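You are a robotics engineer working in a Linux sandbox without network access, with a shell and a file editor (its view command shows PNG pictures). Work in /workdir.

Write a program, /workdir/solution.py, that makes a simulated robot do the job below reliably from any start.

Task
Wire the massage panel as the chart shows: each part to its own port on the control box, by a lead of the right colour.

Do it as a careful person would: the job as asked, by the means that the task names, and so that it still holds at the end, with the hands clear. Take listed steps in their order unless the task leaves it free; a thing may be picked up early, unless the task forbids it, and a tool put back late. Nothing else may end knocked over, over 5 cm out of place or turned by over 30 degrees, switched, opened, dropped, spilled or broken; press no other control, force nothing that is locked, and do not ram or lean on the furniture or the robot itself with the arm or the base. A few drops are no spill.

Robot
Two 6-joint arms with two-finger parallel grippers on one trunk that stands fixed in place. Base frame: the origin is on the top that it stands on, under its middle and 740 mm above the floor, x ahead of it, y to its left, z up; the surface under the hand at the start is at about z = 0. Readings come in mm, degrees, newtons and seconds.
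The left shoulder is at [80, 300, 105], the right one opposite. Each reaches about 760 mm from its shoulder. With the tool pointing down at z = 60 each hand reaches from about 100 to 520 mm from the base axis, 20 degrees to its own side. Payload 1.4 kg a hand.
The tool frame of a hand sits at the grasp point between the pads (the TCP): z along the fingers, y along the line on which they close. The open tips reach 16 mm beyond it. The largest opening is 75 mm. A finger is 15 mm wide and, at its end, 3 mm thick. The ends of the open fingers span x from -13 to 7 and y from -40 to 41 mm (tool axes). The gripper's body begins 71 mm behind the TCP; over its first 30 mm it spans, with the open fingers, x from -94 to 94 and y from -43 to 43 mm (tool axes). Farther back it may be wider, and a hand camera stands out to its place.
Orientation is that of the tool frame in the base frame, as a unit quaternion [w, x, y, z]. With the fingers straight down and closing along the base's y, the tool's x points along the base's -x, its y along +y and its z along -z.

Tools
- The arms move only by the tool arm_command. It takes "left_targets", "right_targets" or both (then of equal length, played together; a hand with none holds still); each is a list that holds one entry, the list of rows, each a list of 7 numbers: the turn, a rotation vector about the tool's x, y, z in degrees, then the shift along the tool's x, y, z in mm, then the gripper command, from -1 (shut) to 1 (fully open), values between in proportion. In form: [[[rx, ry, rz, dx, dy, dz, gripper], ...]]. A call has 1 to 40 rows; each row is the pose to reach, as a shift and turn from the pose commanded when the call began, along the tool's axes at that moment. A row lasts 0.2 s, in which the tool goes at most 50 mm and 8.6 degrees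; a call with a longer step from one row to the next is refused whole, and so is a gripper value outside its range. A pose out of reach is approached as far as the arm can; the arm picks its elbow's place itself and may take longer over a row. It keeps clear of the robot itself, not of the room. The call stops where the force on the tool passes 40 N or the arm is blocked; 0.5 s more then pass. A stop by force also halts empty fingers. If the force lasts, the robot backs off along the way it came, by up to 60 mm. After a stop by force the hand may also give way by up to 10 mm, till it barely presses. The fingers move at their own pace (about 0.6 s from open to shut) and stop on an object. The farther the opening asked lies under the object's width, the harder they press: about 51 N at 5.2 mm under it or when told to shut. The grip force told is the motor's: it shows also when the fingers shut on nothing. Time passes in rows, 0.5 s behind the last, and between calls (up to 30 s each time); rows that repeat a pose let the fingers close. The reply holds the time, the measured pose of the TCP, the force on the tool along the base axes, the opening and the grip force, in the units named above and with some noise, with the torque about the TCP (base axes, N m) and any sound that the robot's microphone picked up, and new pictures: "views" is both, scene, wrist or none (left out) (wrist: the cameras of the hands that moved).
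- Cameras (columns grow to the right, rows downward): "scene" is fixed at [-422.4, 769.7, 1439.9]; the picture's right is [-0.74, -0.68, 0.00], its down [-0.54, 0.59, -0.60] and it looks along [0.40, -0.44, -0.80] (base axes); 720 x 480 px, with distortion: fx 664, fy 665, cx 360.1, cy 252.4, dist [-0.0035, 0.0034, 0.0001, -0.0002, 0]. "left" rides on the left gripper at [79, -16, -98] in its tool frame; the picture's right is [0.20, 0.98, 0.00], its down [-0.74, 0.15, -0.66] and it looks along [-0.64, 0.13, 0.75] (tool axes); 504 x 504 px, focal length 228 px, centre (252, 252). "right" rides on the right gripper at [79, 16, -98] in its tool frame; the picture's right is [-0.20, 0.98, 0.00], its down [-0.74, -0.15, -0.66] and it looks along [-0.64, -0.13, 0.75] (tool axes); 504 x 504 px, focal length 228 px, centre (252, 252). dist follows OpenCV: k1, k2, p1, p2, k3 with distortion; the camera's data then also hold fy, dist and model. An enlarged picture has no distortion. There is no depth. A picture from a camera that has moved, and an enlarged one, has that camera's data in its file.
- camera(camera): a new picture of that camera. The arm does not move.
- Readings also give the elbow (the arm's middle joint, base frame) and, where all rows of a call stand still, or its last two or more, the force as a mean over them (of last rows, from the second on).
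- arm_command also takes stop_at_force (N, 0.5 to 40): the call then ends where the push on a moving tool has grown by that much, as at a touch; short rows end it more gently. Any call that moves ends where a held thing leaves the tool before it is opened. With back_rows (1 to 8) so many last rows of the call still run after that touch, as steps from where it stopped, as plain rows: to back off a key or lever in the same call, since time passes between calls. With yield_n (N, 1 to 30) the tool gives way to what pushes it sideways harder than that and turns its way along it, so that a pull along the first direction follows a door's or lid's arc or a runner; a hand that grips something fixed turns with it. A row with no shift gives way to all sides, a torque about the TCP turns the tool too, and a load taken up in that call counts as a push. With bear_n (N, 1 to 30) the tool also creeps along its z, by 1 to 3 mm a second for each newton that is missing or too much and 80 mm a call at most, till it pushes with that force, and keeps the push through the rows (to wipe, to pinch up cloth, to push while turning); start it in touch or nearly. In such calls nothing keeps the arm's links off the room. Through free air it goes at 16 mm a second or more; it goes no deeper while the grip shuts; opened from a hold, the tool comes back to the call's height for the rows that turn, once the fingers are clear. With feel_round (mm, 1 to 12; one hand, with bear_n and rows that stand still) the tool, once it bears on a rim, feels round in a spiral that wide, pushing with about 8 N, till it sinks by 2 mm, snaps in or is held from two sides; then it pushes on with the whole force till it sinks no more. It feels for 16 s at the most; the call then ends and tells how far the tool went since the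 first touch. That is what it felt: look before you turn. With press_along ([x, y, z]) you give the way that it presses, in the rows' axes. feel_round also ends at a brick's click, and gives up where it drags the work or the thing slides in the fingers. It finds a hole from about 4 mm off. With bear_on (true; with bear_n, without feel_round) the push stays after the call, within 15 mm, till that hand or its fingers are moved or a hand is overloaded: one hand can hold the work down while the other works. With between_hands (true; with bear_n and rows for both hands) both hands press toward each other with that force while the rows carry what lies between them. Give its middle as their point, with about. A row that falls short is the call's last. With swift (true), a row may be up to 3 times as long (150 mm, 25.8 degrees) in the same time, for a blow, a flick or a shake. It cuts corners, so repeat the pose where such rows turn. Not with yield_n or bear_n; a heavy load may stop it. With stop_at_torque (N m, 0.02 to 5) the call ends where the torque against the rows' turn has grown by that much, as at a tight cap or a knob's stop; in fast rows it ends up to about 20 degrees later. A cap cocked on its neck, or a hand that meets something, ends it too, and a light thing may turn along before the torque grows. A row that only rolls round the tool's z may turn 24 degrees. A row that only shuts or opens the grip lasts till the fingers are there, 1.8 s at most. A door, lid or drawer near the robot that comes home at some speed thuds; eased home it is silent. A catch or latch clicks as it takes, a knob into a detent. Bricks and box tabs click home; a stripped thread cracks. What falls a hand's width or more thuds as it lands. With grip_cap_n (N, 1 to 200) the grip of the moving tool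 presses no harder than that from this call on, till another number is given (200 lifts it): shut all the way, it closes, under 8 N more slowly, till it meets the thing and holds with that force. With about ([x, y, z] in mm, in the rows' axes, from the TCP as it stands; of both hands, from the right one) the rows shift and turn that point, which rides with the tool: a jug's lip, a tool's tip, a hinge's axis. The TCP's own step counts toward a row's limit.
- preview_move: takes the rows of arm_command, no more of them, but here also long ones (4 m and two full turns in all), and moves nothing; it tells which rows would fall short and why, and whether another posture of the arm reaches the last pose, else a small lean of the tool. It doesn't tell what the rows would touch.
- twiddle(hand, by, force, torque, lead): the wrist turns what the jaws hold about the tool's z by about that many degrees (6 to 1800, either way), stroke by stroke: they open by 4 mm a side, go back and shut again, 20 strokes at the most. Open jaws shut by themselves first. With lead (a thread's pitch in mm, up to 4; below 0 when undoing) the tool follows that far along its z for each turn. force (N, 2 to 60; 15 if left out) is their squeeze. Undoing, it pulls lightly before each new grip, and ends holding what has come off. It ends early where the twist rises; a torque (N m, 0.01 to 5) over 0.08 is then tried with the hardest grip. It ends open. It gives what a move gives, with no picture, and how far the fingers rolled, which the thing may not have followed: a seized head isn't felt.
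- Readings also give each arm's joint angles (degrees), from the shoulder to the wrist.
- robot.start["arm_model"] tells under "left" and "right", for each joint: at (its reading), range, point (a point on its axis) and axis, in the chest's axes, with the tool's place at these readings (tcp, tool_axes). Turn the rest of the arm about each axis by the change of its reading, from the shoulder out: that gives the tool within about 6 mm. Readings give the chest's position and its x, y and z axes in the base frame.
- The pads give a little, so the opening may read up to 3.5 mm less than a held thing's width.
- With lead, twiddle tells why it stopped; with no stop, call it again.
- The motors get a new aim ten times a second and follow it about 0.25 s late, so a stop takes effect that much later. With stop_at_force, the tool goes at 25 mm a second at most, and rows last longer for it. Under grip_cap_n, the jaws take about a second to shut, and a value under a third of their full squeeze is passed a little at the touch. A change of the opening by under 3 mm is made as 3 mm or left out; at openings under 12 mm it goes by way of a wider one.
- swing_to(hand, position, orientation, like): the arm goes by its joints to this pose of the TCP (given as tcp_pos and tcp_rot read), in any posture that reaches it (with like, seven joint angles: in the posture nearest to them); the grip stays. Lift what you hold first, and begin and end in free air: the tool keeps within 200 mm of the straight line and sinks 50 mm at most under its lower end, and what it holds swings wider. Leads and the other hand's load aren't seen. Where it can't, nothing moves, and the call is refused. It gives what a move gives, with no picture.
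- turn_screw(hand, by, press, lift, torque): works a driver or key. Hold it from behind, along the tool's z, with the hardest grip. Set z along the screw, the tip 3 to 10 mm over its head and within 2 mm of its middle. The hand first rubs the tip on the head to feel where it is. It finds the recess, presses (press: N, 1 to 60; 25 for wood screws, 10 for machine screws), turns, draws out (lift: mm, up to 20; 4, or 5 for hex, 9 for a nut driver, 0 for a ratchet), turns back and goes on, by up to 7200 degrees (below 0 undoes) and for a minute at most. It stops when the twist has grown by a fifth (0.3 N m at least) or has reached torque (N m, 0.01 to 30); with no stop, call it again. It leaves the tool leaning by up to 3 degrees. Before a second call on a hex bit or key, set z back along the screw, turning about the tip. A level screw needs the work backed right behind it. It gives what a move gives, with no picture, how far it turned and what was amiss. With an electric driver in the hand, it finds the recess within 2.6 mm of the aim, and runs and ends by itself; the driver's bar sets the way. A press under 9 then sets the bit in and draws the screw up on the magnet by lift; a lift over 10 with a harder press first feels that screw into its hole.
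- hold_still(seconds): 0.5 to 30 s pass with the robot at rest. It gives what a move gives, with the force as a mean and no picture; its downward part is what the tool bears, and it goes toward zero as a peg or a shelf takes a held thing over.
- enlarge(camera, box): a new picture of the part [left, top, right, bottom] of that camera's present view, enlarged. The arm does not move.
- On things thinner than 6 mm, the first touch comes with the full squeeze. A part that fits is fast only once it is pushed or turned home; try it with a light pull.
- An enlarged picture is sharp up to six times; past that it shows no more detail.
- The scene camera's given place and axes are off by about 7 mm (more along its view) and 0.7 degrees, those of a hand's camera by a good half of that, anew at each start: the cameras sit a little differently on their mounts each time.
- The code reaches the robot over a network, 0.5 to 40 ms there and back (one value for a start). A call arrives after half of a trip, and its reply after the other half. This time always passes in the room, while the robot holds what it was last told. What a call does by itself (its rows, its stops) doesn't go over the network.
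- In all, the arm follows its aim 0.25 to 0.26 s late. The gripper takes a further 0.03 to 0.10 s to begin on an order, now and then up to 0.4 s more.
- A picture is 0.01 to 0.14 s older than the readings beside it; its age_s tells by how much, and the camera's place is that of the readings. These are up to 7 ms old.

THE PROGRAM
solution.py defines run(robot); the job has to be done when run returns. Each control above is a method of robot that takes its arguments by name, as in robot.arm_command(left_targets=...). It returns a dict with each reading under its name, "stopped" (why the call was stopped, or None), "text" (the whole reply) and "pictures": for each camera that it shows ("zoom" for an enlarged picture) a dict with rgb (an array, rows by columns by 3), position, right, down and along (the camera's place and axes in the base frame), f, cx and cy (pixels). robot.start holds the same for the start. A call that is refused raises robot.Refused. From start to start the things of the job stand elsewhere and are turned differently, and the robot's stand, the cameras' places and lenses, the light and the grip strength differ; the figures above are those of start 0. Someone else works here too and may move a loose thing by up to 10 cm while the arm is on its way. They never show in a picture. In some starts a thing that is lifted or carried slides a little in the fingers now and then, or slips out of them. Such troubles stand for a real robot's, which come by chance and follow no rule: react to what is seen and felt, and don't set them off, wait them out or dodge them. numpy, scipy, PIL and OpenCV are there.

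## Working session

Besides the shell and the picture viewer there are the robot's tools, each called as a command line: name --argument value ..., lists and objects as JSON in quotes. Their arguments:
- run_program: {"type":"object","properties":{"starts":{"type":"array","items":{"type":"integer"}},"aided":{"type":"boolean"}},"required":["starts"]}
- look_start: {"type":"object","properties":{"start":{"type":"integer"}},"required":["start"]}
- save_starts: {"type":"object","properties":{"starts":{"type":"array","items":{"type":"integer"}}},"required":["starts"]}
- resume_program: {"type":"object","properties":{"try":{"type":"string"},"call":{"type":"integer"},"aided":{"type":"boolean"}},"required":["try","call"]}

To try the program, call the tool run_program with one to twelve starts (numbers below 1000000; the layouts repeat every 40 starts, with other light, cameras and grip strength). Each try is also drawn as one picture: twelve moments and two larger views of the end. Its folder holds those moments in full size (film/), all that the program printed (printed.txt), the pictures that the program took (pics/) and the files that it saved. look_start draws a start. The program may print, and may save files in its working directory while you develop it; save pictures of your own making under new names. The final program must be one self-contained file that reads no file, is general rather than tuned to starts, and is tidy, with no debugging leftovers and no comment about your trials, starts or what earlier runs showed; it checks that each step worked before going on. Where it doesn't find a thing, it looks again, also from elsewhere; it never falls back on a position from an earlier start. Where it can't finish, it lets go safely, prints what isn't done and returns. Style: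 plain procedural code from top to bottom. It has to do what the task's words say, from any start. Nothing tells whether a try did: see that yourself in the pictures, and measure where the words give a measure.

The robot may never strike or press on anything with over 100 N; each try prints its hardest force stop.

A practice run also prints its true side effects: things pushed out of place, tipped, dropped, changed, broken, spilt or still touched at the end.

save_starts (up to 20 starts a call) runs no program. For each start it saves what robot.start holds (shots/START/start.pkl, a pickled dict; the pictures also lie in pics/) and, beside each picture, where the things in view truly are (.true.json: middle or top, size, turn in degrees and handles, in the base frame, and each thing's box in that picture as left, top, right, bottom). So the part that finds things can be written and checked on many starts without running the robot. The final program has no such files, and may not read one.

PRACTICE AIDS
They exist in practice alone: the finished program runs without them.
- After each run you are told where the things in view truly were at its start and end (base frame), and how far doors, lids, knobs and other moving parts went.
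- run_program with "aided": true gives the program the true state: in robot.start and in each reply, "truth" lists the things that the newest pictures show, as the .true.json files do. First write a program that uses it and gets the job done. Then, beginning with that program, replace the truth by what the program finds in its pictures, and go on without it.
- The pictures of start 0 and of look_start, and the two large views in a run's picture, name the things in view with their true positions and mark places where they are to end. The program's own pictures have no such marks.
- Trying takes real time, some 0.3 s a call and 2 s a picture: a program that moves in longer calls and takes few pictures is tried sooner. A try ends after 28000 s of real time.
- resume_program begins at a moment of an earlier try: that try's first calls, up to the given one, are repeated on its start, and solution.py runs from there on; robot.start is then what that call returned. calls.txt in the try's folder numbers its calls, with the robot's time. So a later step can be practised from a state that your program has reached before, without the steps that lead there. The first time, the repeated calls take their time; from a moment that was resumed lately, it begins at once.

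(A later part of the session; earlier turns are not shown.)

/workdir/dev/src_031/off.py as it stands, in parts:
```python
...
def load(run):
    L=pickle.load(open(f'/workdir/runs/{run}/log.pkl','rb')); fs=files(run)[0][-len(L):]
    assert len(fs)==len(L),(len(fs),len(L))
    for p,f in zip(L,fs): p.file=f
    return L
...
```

run_program --starts '[40,1,2,44,13,14,15,16,17,18,99,103]' --aided true

```text
start 40: the program ran to its end; ended at 1268 s after 864 calls; force stops 0; side effects: none; picture: runs/036_start40/film.png
truly, at the start (base frame, mm): grey lead middle [356.0, 253.0, 3.0]; grey plug middle [212.0, 253.0, 6.0], turned -90.0 degrees; grey plug middle [500.0, 253.0, 6.0], turned -90.0 degrees; grey lead middle [356.0, -187.0, 3.0]; grey plug middle [500.0, -187.0, 6.0], turned -90.0 degrees; grey lead middle [319.0, 356.0, 3.0]; grey plug middle [177.0, 330.0, 6.0], turned -80.0 degrees; grey plug middle [460.0, 381.0, 6.0], turned -80.0 degrees; grey lead middle [302.0, -302.0, 3.0]; grey plug middle [159.0, -296.0, 6.0], turned -92.0 degrees; grey plug middle [446.0, -308.0, 6.0], turned -92.0 degrees; red lead middle [356.0, 291.0, 3.0]; red plug middle [212.0, 291.0, 6.0], turned -90.0 degrees; red plug middle [500.0, 291.0, 6.0], turned -90.0 degrees; blue lead middle [382.0, -230.0, 3.0]; blue plug middle [528.0, -234.0, 6.0], turned -92.0 degrees
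truly, at the end (base frame, mm): grey lead middle [416.0, -36.0, 64.0]; grey plug middle [392.0, 49.0, 47.0], turned -161.0 degrees; grey plug middle [461.0, -112.0, 48.0], turned -69.0 degrees; grey lead middle [430.0, 129.0, 59.0]; grey plug middle [392.0, 81.0, 47.0], turned -2.0 degrees; grey plug middle [461.0, 178.0, 48.0], turned -13.0 degrees; grey lead middle [371.0, 106.0, 87.0]; grey plug middle [392.0, 17.0, 47.0], turned -40.0 degrees; grey plug middle [301.0, 178.0, 48.0], turned 30.0 degrees; grey lead middle [369.0, -83.0, 71.0]; grey plug middle [392.0, -15.0, 47.0], turned -150.0 degrees; grey plug middle [302.0, -112.0, 48.0], turned 136.0 degrees; red lead middle [430.0, 15.0, 57.0]; red plug middle [356.0, -3.0, 47.0], turned -169.0 degrees; red plug middle [476.0, 33.0, 47.0], turned 167.0 degrees; blue lead middle [341.0, 82.0, 68.0]
All seven parts are wired.

start 1: the program ran to its end; ended at 1256 s after 862 calls; force stops 0; side effects: none; picture: runs/036_start1/film.png
truly, at the start (base frame, mm): grey lead middle [356.0, 253.0, 3.0]; grey plug middle [212.0, 253.0, 6.0], turned -90.0 degrees; grey plug middle [500.0, 253.0, 6.0], turned -90.0 degrees; grey lead middle [356.0, -187.0, 3.0]; grey plug middle [500.0, -187.0, 6.0], turned -90.0 degrees; grey lead middle [439.0, 346.0, 3.0]; grey plug middle [295.0, 341.0, 6.0], turned -88.0 degrees; grey plug middle [582.0, 351.0, 6.0], turned -88.0 degrees; grey lead middle [358.0, -305.0, 3.0]; grey plug middle [223.0, -255.0, 6.0], turned -110.0 degrees; grey plug middle [493.0, -354.0, 6.0], turned -110.0 degrees; red lead middle [338.0, 290.0, 3.0]; red plug middle [194.0, 292.0, 6.0], turned -91.0 degrees; red plug middle [482.0, 288.0, 6.0], turned -91.0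 degrees; blue lead middle [356.0, -225.0, 3.0]; yellow lead middle [193.0, -17.0, 3.0]
truly, at the end (base frame, mm): grey lead middle [406.0, 141.0, 64.0]; grey plug middle [392.0, 81.0, 48.0], turned -9.0 degrees; grey plug middle [461.0, 178.0, 47.0], turned -17.0 degrees; grey lead middle [368.0, 105.0, 75.0]; grey plug middle [392.0, 17.0, 48.0], turned -1.0 degrees; grey plug middle [301.0, 178.0, 48.0], turned 29.0 degrees; grey lead middle [415.0, -34.0, 64.0]; grey plug middle [392.0, 49.0, 47.0], turned -161.0 degrees; grey plug middle [461.0, -112.0, 47.0], turned -78.0 degrees; grey lead middle [379.0, -82.0, 81.0]; grey plug middle [392.0, -16.0, 49.0], turned -130.0 degrees; grey plug middle [301.0, -112.0, 47.0], turned 137.0 degrees; red lead middle [425.0, 8.0, 62.0]; red plug middle [356.0, -3.0, 47.0], turned -169.0 degrees; red plug middle [476.0, 33.0, 47.0], turned -123.0 degrees; blue lead middle [342.0, 80.0, 66.0]
HEAT: the plug did not go in.
All seven parts are wired.

start 2: the program ran to its end; ended at 1220 s after 873 calls; force stops 0; side effects: none; picture: runs/036_start2/film.png
truly, at the start (base frame, mm): grey lead middle [391.0, 288.0, 3.0]; grey plug middle [248.0, 288.0, 6.0], turned -90.0 degrees; grey plug middle [535.0, 288.0, 6.0], turned -90.0 degrees; grey lead middle [391.0, -152.0, 3.0]; grey plug middle [535.0, -152.0, 6.0], turned -90.0 degrees; grey lead middle [349.0, 375.0, 3.0]; grey plug middle [205.0, 378.0, 6.0], turned -91.0 degrees; grey plug middle [492.0, 373.0, 6.0], turned -91.0 degrees; grey lead middle [349.0, -256.0, 3.0]; grey plug middle [205.0, -258.0, 6.0], turned -89.0 degrees; grey plug middle [493.0, -254.0, 6.0], turned -89.0 degrees; red lead middle [391.0, 326.0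, 3.0]; red plug middle [248.0, 326.0, 6.0], turned -90.0 degrees; red plug middle [535.0, 326.0, 6.0], turned -90.0 degrees; blue lead middle [394.0, -196.0, 3.0]; blue plug middle [540.0, -189.0, 6.0], turned -87.0 degrees
truly, at the end (base frame, mm): grey lead middle [441.0, 172.0, 64.0]; grey plug middle [427.0, 116.0, 47.0], turned -9.0 degrees; grey plug middle [496.0, 213.0, 47.0], turned -16.0 degrees; grey lead middle [404.0, 141.0, 80.0]; grey plug middle [427.0, 52.0, 47.0], turned -30.0 degrees; grey plug middle [336.0, 213.0, 48.0], turned 29.0 degrees; grey lead middle [477.0, 10.0, 62.0]; grey plug middle [427.0, 84.0, 47.0], turned -159.0 degrees; grey plug middle [496.0, -77.0, 47.0], turned 164.0 degrees; grey lead middle [412.0, -32.0, 76.0]; grey plug middle [427.0, 20.0, 47.0], turned -80.0 degrees; grey plug middle [337.0, -76.0, 48.0], turned -133.0 degrees; red lead middle [460.0, 40.0, 57.0]; red plug middle [391.0, 32.0, 48.0], turned -169.0 degrees; red plug middle [511.0, 68.0, 48.0], turned -122.0 degrees; blue lead middle [376.0, 116.0, 65.0]
HEAT: the plug did not go in.
All seven parts are wired.

start 44: the program ran to its end; ended at 1149 s after 791 calls; force stops 0; side effects: none; picture: runs/036_start44/film.png
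truly, at the start (base frame, mm): grey lead middle [356.0, 253.0, 3.0]; grey plug middle [212.0, 253.0, 6.0], turned -90.0 degrees; grey plug middle [500.0, 253.0, 6.0], turned -90.0 degrees; grey lead middle [356.0, -187.0, 3.0]; grey plug middle [500.0, -187.0, 6.0], turned -90.0 degrees; grey lead middle [436.0, 352.0, 3.0]; grey plug middle [292.0, 356.0, 6.0], turned -89.0 degrees; grey plug middle [579.0, 352.0, 6.0], turned -85.0 degrees; grey lead middle [337.0, -269.0, 3.0]; grey plug middle [193.0, -271.0, 6.0], turned -89.0 degrees; grey plug middle [481.0, -267.0, 6.0], turned -89.0 degrees; red lead middle [323.0, 325.0, 3.0]; red plug middle [183.0, 292.0, 6.0], turned -76.0 degrees; red plug middle [462.0, 361.0, 6.0], turned -73.0 degrees; blue lead middle [367.0, -228.0, 3.0]; blue plug middle [512.0, -223.0, 6.0], turned -88.0 degrees
truly, at the end (base frame, mm): grey lead middle [412.0, 134.0, 61.0]; grey plug middle [392.0, 81.0, 48.0], turned -19.0 degrees; grey plug middle [461.0, 178.0, 47.0], turned -15.0 degrees; grey lead middle [431.0, -26.0, 65.0]; grey plug middle [392.0, 49.0, 47.0], turned -91.0 degrees; grey plug middle [461.0, -112.0, 47.0], turned -68.0 degrees; grey lead middle [367.0, -73.0, 64.0]; grey plug middle [392.0, -15.0, 47.0], turned -160.0 degrees; grey plug middle [301.0, -112.0, 47.0], turned -133.0 degrees; grey lead middle [368.0, 107.0, 83.0]; grey plug middle [392.0, 17.0, 47.0], turned 0.0 degrees; grey plug middle [301.0, 178.0, 48.0], turned 29.0 degrees; red lead middle [430.0, 16.0, 56.0]; red plug middle [355.0, -3.0, 48.0], turned -169.0 degrees; red plug middle [476.0, 33.0, 48.0], turned 157.0 degrees; blue lead middle [341.0, 79.0, 65.0]
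All seven parts are wired.

start 13: the program ran to its end; ended at 1130 s after 791 calls; force stops 0; side effects: none; picture: runs/036_start13/film.png
truly, at the start (base frame, mm): grey lead middle [356.0, 253.0, 3.0]; grey plug middle [500.0, 253.0, 6.0], turned -90.0 degrees; grey lead middle [356.0, -187.0, 3.0]; grey plug middle [212.0, -187.0, 6.0], turned -90.0 degrees; grey plug middle [500.0, -187.0, 6.0], turned -90.0 degrees; grey lead middle [295.0, 361.0, 3.0]; grey plug middle [155.0, 395.0, 6.0], turned -104.0 degrees; grey plug middle [435.0, 327.0, 6.0], turned -104.0 degrees; grey lead middle [398.0, -249.0, 3.0]; grey plug middle [255.0, -269.0, 6.0], turned -83.0 degrees; grey plug middle [540.0, -228.0, 6.0], turned -83.0 degrees; red lead middle [356.0, 291.0, 3.0]; red plug middle [212.0, 291.0, 6.0], turned -90.0 degrees; red plug middle [500.0, 291.0, 6.0], turned -90.0 degrees; blue lead middle [319.0, -238.0, 4.0]; blue plug middle [175.0, -217.0, 6.0], turned -94.0 degrees
truly, at the end (base frame, mm): grey lead middle [407.0, 140.0, 63.0]; grey plug middle [392.0, 81.0, 48.0], turned -10.0 degrees; grey plug middle [461.0, 178.0, 47.0], turned -17.0 degrees; grey lead middle [368.0, 104.0, 76.0]; grey plug middle [392.0, 17.0, 47.0], turned -1.0 degrees; grey plug middle [301.0, 178.0, 48.0], turned 29.0 degrees; grey lead middle [423.0, -38.0, 54.0]; grey plug middle [392.0, 49.0, 47.0], turned -161.0 degrees; grey plug middle [461.0, -112.0, 47.0], turned -69.0 degrees; grey lead middle [378.0, -80.0, 78.0]; grey plug middle [392.0, -15.0, 47.0], turned -150.0 degrees; grey plug middle [302.0, -112.0, 48.0], turned 136.0 degrees; red lead middle [431.0, 18.0, 58.0]; red plug middle [356.0, -3.0, 48.0], turned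 -169.0 degrees; red plug middle [476.0, 33.0, 48.0], turned 166.0 degrees; blue lead middle [341.0, 80.0, 66.0]
All seven parts are wired.

start 14: the program ran to its end; ended at 1136 s after 794 calls; force stops 0; side effects: none; picture: runs/036_start14/film.png
truly, at the start (base frame, mm): grey lead middle [356.0, 253.0, 3.0]; grey plug middle [212.0, 253.0, 6.0], turned -90.0 degrees; grey plug middle [500.0, 253.0, 6.0], turned -90.0 degrees; grey lead middle [356.0, -187.0, 3.0]; grey plug middle [212.0, -187.0, 6.0], turned -90.0 degrees; grey plug middle [500.0, -187.0, 6.0], turned -90.0 degrees; grey lead middle [378.0, 373.0, 3.0]; grey plug middle [235.0, 387.0, 6.0], turned -95.0 degrees; grey plug middle [521.0, 359.0, 6.0], turned -95.0 degrees; grey lead middle [322.0, -277.0, 3.0]; grey plug middle [180.0, -254.0, 6.0], turned -99.0 degrees; grey plug middle [464.0, -301.0, 6.0], turned -99.0 degrees; red lead middle [356.0, 291.0, 3.0]; red plug middle [212.0, 291.0, 6.0], turned -90.0 degrees; red plug middle [500.0, 291.0, 6.0], turned -90.0 degrees; blue lead middle [356.0, -225.0, 3.0]
truly, at the end (base frame, mm): grey lead middle [409.0, 140.0, 61.0]; grey plug middle [392.0, 81.0, 48.0], turned -9.0 degrees; grey plug middle [461.0, 178.0, 47.0], turned -16.0 degrees; grey lead middle [432.0, -26.0, 66.0]; grey plug middle [392.0, 49.0, 47.0], turned -91.0 degrees; grey plug middle [461.0, -112.0, 47.0], turned -68.0 degrees; grey lead middle [367.0, -72.0, 65.0]; grey plug middle [392.0, -15.0, 47.0], turned -160.0 degrees; grey plug middle [301.0, -112.0, 47.0], turned -133.0 degrees; grey lead middle [363.0, 107.0, 87.0]; grey plug middle [392.0, 17.0, 47.0], turned 0.0 degrees; grey plug middle [301.0, 178.0, 48.0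], turned 30.0 degrees; red lead middle [431.0, 15.0, 57.0]; red plug middle [355.0, -3.0, 48.0], turned -169.0 degrees; red plug middle [476.0, 33.0, 48.0], turned 157.0 degrees; blue lead middle [341.0, 80.0, 66.0]
All seven parts are wired.

start 15: the program ran to its end; ended at 442 s after 224 calls; force stops 0; side effects: none; picture: runs/036_start15/film.png
truly, at the start (base frame, mm): grey lead middle [391.0, 288.0, 3.0]; grey plug middle [248.0, 288.0, 6.0], turned -90.0 degrees; grey plug middle [535.0, 288.0, 6.0], turned -90.0 degrees; grey lead middle [391.0, -152.0, 3.0]; grey plug middle [248.0, -152.0, 6.0], turned -90.0 degrees; grey plug middle [535.0, -152.0, 6.0], turned -90.0 degrees; grey lead middle [317.0, 373.0, 3.0]; grey plug middle [176.0, 346.0, 6.0], turned -79.0 degrees; grey plug middle [458.0, 401.0, 6.0], turned -79.0 degrees; grey lead middle [360.0, -271.0, 3.0]; grey plug middle [216.0, -265.0, 6.0], turned -93.0 degrees; grey plug middle [504.0, -278.0, 6.0], turned -93.0 degrees; red lead middle [391.0, 326.0, 3.0]; red plug middle [248.0, 326.0, 6.0], turned -90.0 degrees; red plug middle [535.0, 326.0, 6.0], turned -90.0 degrees; blue lead middle [384.0, -188.0, 3.0]
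truly, at the end (base frame, mm): grey lead middle [391.0, 288.0, 3.0]; grey plug middle [535.0, 288.0, 6.0], turned -90.0 degrees; grey lead middle [391.0, -152.0, 3.0]; grey plug middle [248.0, -152.0, 6.0], turned -90.0 degrees; grey plug middle [535.0, -152.0, 6.0], turned -90.0 degrees; grey lead middle [317.0, 373.0, 3.0]; grey plug middle [458.0, 401.0, 6.0], turned -79.0 degrees; grey lead middle [360.0, -271.0, 3.0]; grey plug middle [216.0, -265.0, 6.0], turned -93.0 degrees; grey plug middle [504.0, -278.0, 6.0], turned -93.0 degrees; red lead middle [391.0, 326.0, 3.0]; red plug middle [535.0, 326.0, 6.0], turned -90.0 degrees; blue lead middle [384.0, -188.0, 3.0]; blue plug middle [238.0, -188.0, 6.0], turned -90.0 degrees; blue plug middle [530.0, -187.0, 6.0], turned -90.0 degrees; yellow lead middle [274.0, 55.0, 3.0]
BATT: the plug can't be taken where it was seen.
BATT: the plug can't be taken where it was seen.
BATT: the plug can't be taken where it was seen.
BATT: the plug can't be taken where it was seen.
BATT: the plug can't be taken where it was seen.
BATT: the plug can't be taken where it was seen.
BATT: the plug can't be taken where it was seen.
BATT: the plug can't be taken where it was seen.
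enough

start 16: the program ran to its end; ended at 1141 s after 794 calls; force stops 0; side effects: none; picture: runs/036_start16/film.png
truly, at the start (base frame, mm): grey lead middle [356.0, 253.0, 3.0]; grey plug middle [212.0, 253.0, 6.0], turned -90.0 degrees; grey plug middle [500.0, 253.0, 6.0], turned -90.0 degrees; grey lead middle [356.0, -187.0, 3.0]; grey plug middle [500.0, -187.0, 6.0], turned -90.0 degrees; grey lead middle [317.0, 336.0, 3.0]; grey plug middle [178.0, 299.0, 6.0], turned -75.0 degrees; grey plug middle [456.0, 373.0, 6.0], turned -75.0 degrees; grey lead middle [352.0, -297.0, 3.0]; grey plug middle [209.0, -310.0, 6.0], turned -85.0 degrees; grey plug middle [495.0, -284.0, 6.0], turned -85.0 degrees; red lead middle [356.0, 291.0, 3.0]; red plug middle [212.0, 291.0, 6.0], turned -90.0 degrees; red plug middle [500.0, 291.0, 6.0], turned -90.0 degrees; blue lead middle [322.0, -273.0, 4.0]; blue plug middle [459.0, -322.0, 6.0], turned -108.0 degrees
truly, at the end (base frame, mm): grey lead middle [414.0, 138.0, 61.0]; grey plug middle [392.0, 81.0, 47.0], turned -21.0 degrees; grey plug middle [461.0, 178.0, 47.0], turned -16.0 degrees; grey lead middle [368.0, 105.0, 80.0]; grey plug middle [392.0, 17.0, 47.0], turned -2.0 degrees; grey plug middle [301.0, 178.0, 48.0], turned 30.0 degrees; grey lead middle [423.0, -35.0, 68.0]; grey plug middle [392.0, 48.0, 48.0], turned -161.0 degrees; grey plug middle [461.0, -112.0, 47.0], turned -67.0 degrees; grey lead middle [376.0, -81.0, 78.0]; grey plug middle [392.0, -15.0, 47.0], turned -140.0 degrees; grey plug middle [301.0, -112.0, 47.0], turned 137.0 degrees; red lead middle [432.0, 17.0, 59.0]; red plug middle [356.0, -3.0, 47.0], turned -169.0 degrees; red plug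 middle [476.0, 33.0, 48.0], turned 157.0 degrees; blue lead middle [340.0, 81.0, 65.0]
All seven parts are wired.

start 17: the program ran to its end; ended at 1088 s after 777 calls; force stops 0; side effects: none; picture: runs/036_start17/film.png
truly, at the start (base frame, mm): grey lead middle [356.0, 253.0, 3.0]; grey plug middle [500.0, 253.0, 6.0], turned -90.0 degrees; grey lead middle [356.0, -187.0, 3.0]; grey plug middle [212.0, -187.0, 6.0], turned -90.0 degrees; grey plug middle [500.0, -187.0, 6.0], turned -90.0 degrees; grey lead middle [397.0, 362.0, 3.0]; grey plug middle [255.0, 341.0, 6.0], turned -81.0 degrees; grey plug middle [539.0, 384.0, 6.0], turned -81.0 degrees; grey lead middle [401.0, -297.0, 3.0]; grey plug middle [258.0, -283.0, 6.0], turned -96.0 degrees; grey plug middle [544.0, -311.0, 6.0], turned -96.0 degrees; red lead middle [356.0, 291.0, 3.0]; red plug middle [212.0, 291.0, 6.0], turned -90.0 degrees; red plug middle [500.0, 291.0, 6.0], turned -90.0 degrees; blue lead middle [355.0, -236.0, 3.0]; blue plug middle [210.0, -240.0, 6.0], turned -89.0 degrees
truly, at the end (base frame, mm): grey lead middle [410.0, 138.0, 70.0]; grey plug middle [392.0, 81.0, 47.0], turned -20.0 degrees; grey plug middle [461.0, 178.0, 47.0], turned -16.0 degrees; grey lead middle [366.0, 106.0, 78.0]; grey plug middle [392.0, 17.0, 47.0], turned -1.0 degrees; grey plug middle [301.0, 178.0, 47.0], turned 30.0 degrees; grey lead middle [415.0, -37.0, 63.0]; grey plug middle [392.0, 49.0, 47.0], turned -160.0 degrees; grey plug middle [461.0, -112.0, 47.0], turned -69.0 degrees; grey lead middle [371.0, -85.0, 76.0]; grey plug middle [392.0, -15.0, 47.0], turned -150.0 degrees; grey plug middle [301.0, -112.0, 47.0], turned 136.0 degrees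; red lead middle [434.0, 8.0, 56.0]; red plug middle [356.0, -3.0, 48.0], turned -169.0 degrees; red plug middle [476.0, 33.0, 48.0], turned 157.0 degrees; blue lead middle [340.0, 81.0, 65.0]
All seven parts are wired.

start 18: the program ran to its end; ended at 1133 s after 784 calls; force stops 0; side effects: none; picture: runs/036_start18/film.png
truly, at the start (base frame, mm): grey lead middle [356.0, 253.0, 3.0]; grey plug middle [212.0, 253.0, 6.0], turned -90.0 degrees; grey plug middle [500.0, 253.0, 6.0], turned -90.0 degrees; grey lead middle [356.0, -187.0, 3.0]; grey plug middle [212.0, -187.0, 6.0], turned -90.0 degrees; grey plug middle [500.0, -187.0, 6.0], turned -90.0 degrees; grey lead middle [398.0, 367.0, 3.0]; grey plug middle [257.0, 337.0, 6.0], turned -78.0 degrees; grey plug middle [538.0, 396.0, 6.0], turned -78.0 degrees; grey lead middle [337.0, -284.0, 3.0]; grey plug middle [197.0, -252.0, 6.0], turned -103.0 degrees; grey plug middle [477.0, -316.0, 6.0], turned -103.0 degrees; red lead middle [356.0, 291.0, 3.0]; red plug middle [212.0, 291.0, 6.0], turned -90.0 degrees; red plug middle [500.0, 291.0, 6.0], turned -90.0 degrees; blue lead middle [356.0, -225.0, 3.0]
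truly, at the end (base frame, mm): grey lead middle [409.0, 142.0, 63.0]; grey plug middle [392.0, 81.0, 47.0], turned -10.0 degrees; grey plug middle [461.0, 178.0, 47.0], turned -16.0 degrees; grey lead middle [367.0, 105.0, 78.0]; grey plug middle [392.0, 17.0, 47.0], turned -1.0 degrees; grey plug middle [301.0, 178.0, 47.0], turned 30.0 degrees; grey lead middle [413.0, -36.0, 63.0]; grey plug middle [392.0, 49.0, 47.0], turned -161.0 degrees; grey plug middle [461.0, -112.0, 48.0], turned -69.0 degrees; grey lead middle [371.0, -85.0, 74.0]; grey plug middle [392.0, -16.0, 48.0], turned -150.0 degrees; grey plug middle [301.0, -112.0, 47.0], turned 137.0 degrees; red lead middle [430.0, 15.0, 56.0]; red plug middle [355.0, -3.0, 47.0], turned -169.0 degrees; red plug middle [476.0, 33.0, 48.0], turned 147.0 degrees; blue lead middle [340.0, 83.0, 68.0]
All seven parts are wired.

start 99: the program ran to its end; ended at 1136 s after 820 calls; force stops 0; side effects: none; picture: runs/036_start99/film.png
truly, at the start (base frame, mm): grey lead middle [356.0, 606.0, 3.0]; grey plug middle [212.0, 606.0, 6.0], turned -90.0 degrees; grey plug middle [500.0, 606.0, 6.0], turned -90.0 degrees; grey lead middle [364.0, 164.0, 3.0]; grey plug middle [221.0, 159.0, 6.0], turned -88.0 degrees; grey plug middle [508.0, 168.0, 6.0], turned -88.0 degrees; grey lead middle [379.0, 676.0, 3.0]; grey plug middle [236.0, 688.0, 6.0], turned -95.0 degrees; grey plug middle [522.0, 663.0, 6.0], turned -95.0 degrees; grey lead middle [434.0, 70.0, 3.0]; grey plug middle [293.0, 41.0, 6.0], turned -79.0 degrees; grey plug middle [575.0, 98.0, 6.0], turned -79.0 degrees; red lead middle [356.0, 645.0, 3.0]; red plug middle [212.0, 644.0, 6.0], turned -90.0 degrees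; red plug middle [500.0, 644.0, 6.0], turned -90.0 degrees; blue lead middle [343.0, 97.0, 3.0]
truly, at the end (base frame, mm): grey lead middle [438.0, 332.0, 67.0]; grey plug middle [392.0, 402.0, 47.0], turned -159.0 degrees; grey plug middle [461.0, 241.0, 47.0], turned -167.0 degrees; grey lead middle [439.0, 501.0, 70.0]; grey plug middle [392.0, 435.0, 47.0], turned -169.0 degrees; grey plug middle [462.0, 530.0, 48.0], turned 45.0 degrees; grey lead middle [336.0, 436.0, 81.0]; grey plug middle [392.0, 370.0, 47.0], turned -161.0 degrees; grey plug middle [301.0, 531.0, 47.0], turned 29.0 degrees; grey lead middle [365.0, 273.0, 68.0]; grey plug middle [392.0, 338.0, 47.0], turned -159.0 degrees; grey plug middle [301.0, 241.0, 47.0], turned 137.0 degrees; red lead middle [424.0, 336.0, 87.0]; red plug middle [356.0, 350.0, 47.0], turned -169.0 degrees; red plug middle [476.0, 386.0, 47.0], turned 8.0 degrees; blue lead middle [309.0, 425.0, 66.0]
M1: the free end can't be had.
All seven parts are wired.

start 103: the program ran to its end; ended at 1124 s after 810 calls; force stops 0; side effects: none; picture: runs/036_start103/film.png
truly, at the start (base frame, mm): grey lead middle [356.0, 606.0, 3.0]; grey plug middle [212.0, 606.0, 6.0], turned -90.0 degrees; grey plug middle [500.0, 606.0, 6.0], turned -90.0 degrees; grey lead middle [356.0, 166.0, 3.0]; grey plug middle [212.0, 166.0, 6.0], turned -90.0 degrees; grey plug middle [500.0, 166.0, 6.0], turned -90.0 degrees; grey lead middle [297.0, 705.0, 3.0]; grey plug middle [154.0, 722.0, 6.0], turned -97.0 degrees; grey lead middle [266.0, 58.0, 3.0]; grey plug middle [123.0, 62.0, 6.0], turned -92.0 degrees; grey plug middle [410.0, 54.0, 6.0], turned -92.0 degrees; red lead middle [344.0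, 652.0, 3.0]; red plug middle [200.0, 650.0, 6.0], turned -89.0 degrees; red plug middle [488.0, 653.0, 6.0], turned -89.0 degrees; blue lead middle [347.0, 111.0, 3.0]; blue plug middle [201.0, 109.0, 6.0], turned -89.0 degrees
truly, at the end (base frame, mm): grey lead middle [335.0, 436.0, 85.0]; grey plug middle [392.0, 371.0, 48.0], turned -160.0 degrees; grey plug middle [301.0, 531.0, 47.0], turned 30.0 degrees; grey lead middle [437.0, 501.0, 70.0]; grey plug middle [392.0, 435.0, 47.0], turned -179.0 degrees; grey plug middle [461.0, 530.0, 50.0], turned 48.0 degrees; grey lead middle [373.0, 272.0, 71.0]; grey plug middle [392.0, 338.0, 47.0], turned -159.0 degrees; grey plug middle [301.0, 241.0, 47.0], turned 137.0 degrees; grey lead middle [434.0, 324.0, 66.0]; grey plug middle [392.0, 402.0, 47.0], turned -159.0 degrees; grey plug middle [461.0, 241.0, 47.0], turned -169.0 degrees; red lead middle [423.0, 336.0, 85.0]; red plug middle [356.0, 350.0, 47.0], turned -168.0 degrees; red plug middle [476.0, 386.0, 47.0], turned -3.0 degrees; blue lead middle [314.0, 421.0, 62.0]
All seven parts are wired.
```

```bash
cd /workdir/src; grep -v 'hop\| gap\|rim\|short\| ring \| push \| probe \|held {' ../runs/036_start15/notes.txt | sed 's/centre=//g; s/azimuth/az/g' | cut -c1-230 | head -40; python3 - <<'E'
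exec(open('/workdir/src/off.py').read())
L=load('036_start15'); print([ (p.arm,(p.error[6:9]+[60,300*(1 if p.arm=='left' else -1),0]).round()) for p in L[::12]][:5])
print([(t['name'],t['centre']) for t in L[-1].truth if 'yel' in t['name']])
E
```

```text
47 panel (-0.0 -0.0) -0.00 0.70
47 ===== BATT 0 t 73.8
47 plans [[left {az=90 tilt=17 cost=75.2 spot=(-10.0 -179.0 15.0)}] [right {az=190 tilt=29 cost=214.2 spot=(-10.0 -179.0 15.0)}]]
49  look left (-170.0 145.0 6.0) [{(-147.1 129.2 6.0) az=89.8 pitch=0.54 roll=0 fit=0.96}]
51 pick {(-145.7 128.0 5.1) az=91.7 pitch=-3.2 roll=0 fit=1.03} None
51 TROUBLE the plug can't be taken where it was seen
57 panel (-0.0 -0.4) -0.04 0.69
57 ===== BATT 0 t 93.7
57 plans [[left {az=90 tilt=17 cost=75.2 spot=(-10.0 -179.0 15.0)}] [right {az=190 tilt=29 cost=214.2 spot=(-10.0 -179.0 15.0)}]]
59  look left (-170.0 145.0 6.0) [{(-146.4 129.2 5.7) az=90.3 pitch=-0.04 roll=0 fit=0.98}]
61 pick {(-145.6 128.1 4.9) az=91.3 pitch=-3.1 roll=0 fit=1.04} None
61 TROUBLE the plug can't be taken where it was seen
67 panel (-0.0 -0.5) -0.11 0.68
67 ===== BATT 0 t 113.9
67 plans [[left {az=90 tilt=17 cost=75.2 spot=(-10.0 -179.0 15.0)}] [right {az=190 tilt=29 cost=214.2 spot=(-10.0 -179.0 15.0)}]]
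69  look left (-170.0 145.0 6.0) [{(-146.3 129.9 6.2) az=90.2 pitch=-0.35 roll=0 fit=0.96}]
71 pick {(-146.0 128.3 5.5) az=91.2 pitch=-2.9 roll=0 fit=1.04} None
71 TROUBLE the plug can't be taken where it was seen
77 panel (0.5 0.5) 0.15 0.69
77 ===== BATT 0 t 133.4
77 plans [[left {az=90 tilt=17 cost=75.2 spot=(-10.0 -179.0 15.0)}] [right {az=190 tilt=29 cost=214.2 spot=(-10.0 -179.0 15.0)}]]
79  look left (-170.0 145.0 6.0) [{(-146.2 129.9 6.1) az=89.7 pitch=0.07 roll=0 fit=0.98}]
83  look right (-170.0 -145.0 6.0) [{(-140.9 -155.3 6.1) az=272.3 pitch=0.83 roll=0 fit=0.99}]
86  look left (-170.0 290.0 6.0) [{(-148.8 131.1 5.7) az=248.5 pitch=-1.12 roll=0 fit=0.79}]
89  look right (-170.0 -290.0 6.0) [{(-146.7 -157.5 6.3) az=269.5 pitch=-4.7 roll=0 fit=1.03}]
92 pick {(-141.1 -154.1 5.2) az=271.3 pitch=-1.6 roll=0 fit=0.98} None
92 TROUBLE the plug can't be taken where it was seen
99 panel (0.8 0.8) 0.19 0.69
99 ===== BATT 0 t 179.7
99 plans [[left {az=90 tilt=17 cost=75.2 spot=(-10.0 -179.0 15.0)}] [right {az=190 tilt=29 cost=214.2 spot=(-10.0 -179.0 15.0)}]]
101  look left (-170.0 145.0 6.0) [{(-146.5 129.1 5.8) az=90.2 pitch=0.13 roll=0 fit=0.99}]
105  look right (-170.0 -145.0 6.0) [{(-139.9 -155.4 5.9) az=271.7 pitch=0.32 roll=0 fit=1.00}]
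108  look left (-170.0 290.0 6.0) [{(-150.2 127.7 8.5) az=256.5 pitch=15.4 roll=0 fit=0.65}]
111  look right (-170.0 -290.0 6.0) [{(-146.4 -157.0 5.9) az=269.7 pitch=-3.0 roll=0 fit=1.01}]
113 pick {(-141.1 -154.5 5.1) az=271.3 pitch=-0.83 roll=0 fit=0.98} None
113 TROUBLE the plug can't be taken where it was seen
120 panel (0.1 -0.0) 0.02 0.69
120 ===== BATT 0 t 225.5
120 plans [[left {az=90 tilt=17 cost=75.2 spot=(-10.0 -179.0 15.0)}] [right {az=190 tilt=29 cost=214.2 spot=(-10.0 -179.0 15.0)}]]
122  look left (-170.0 145.0 6.0) [{(-146.4 129.1 5.7) az=89.3 pitch=-0.48 roll=0 fit=0.99}]
[('left', array([ 60., 300.,   0.])), ('right', array([-348., -365.,   -3.])), ('left', array([-360.,  229.,   -3.])), ('right', array([-348., -362.,   -7.])), ('right', array([-348., -362.,   -7.]))]
[]
```

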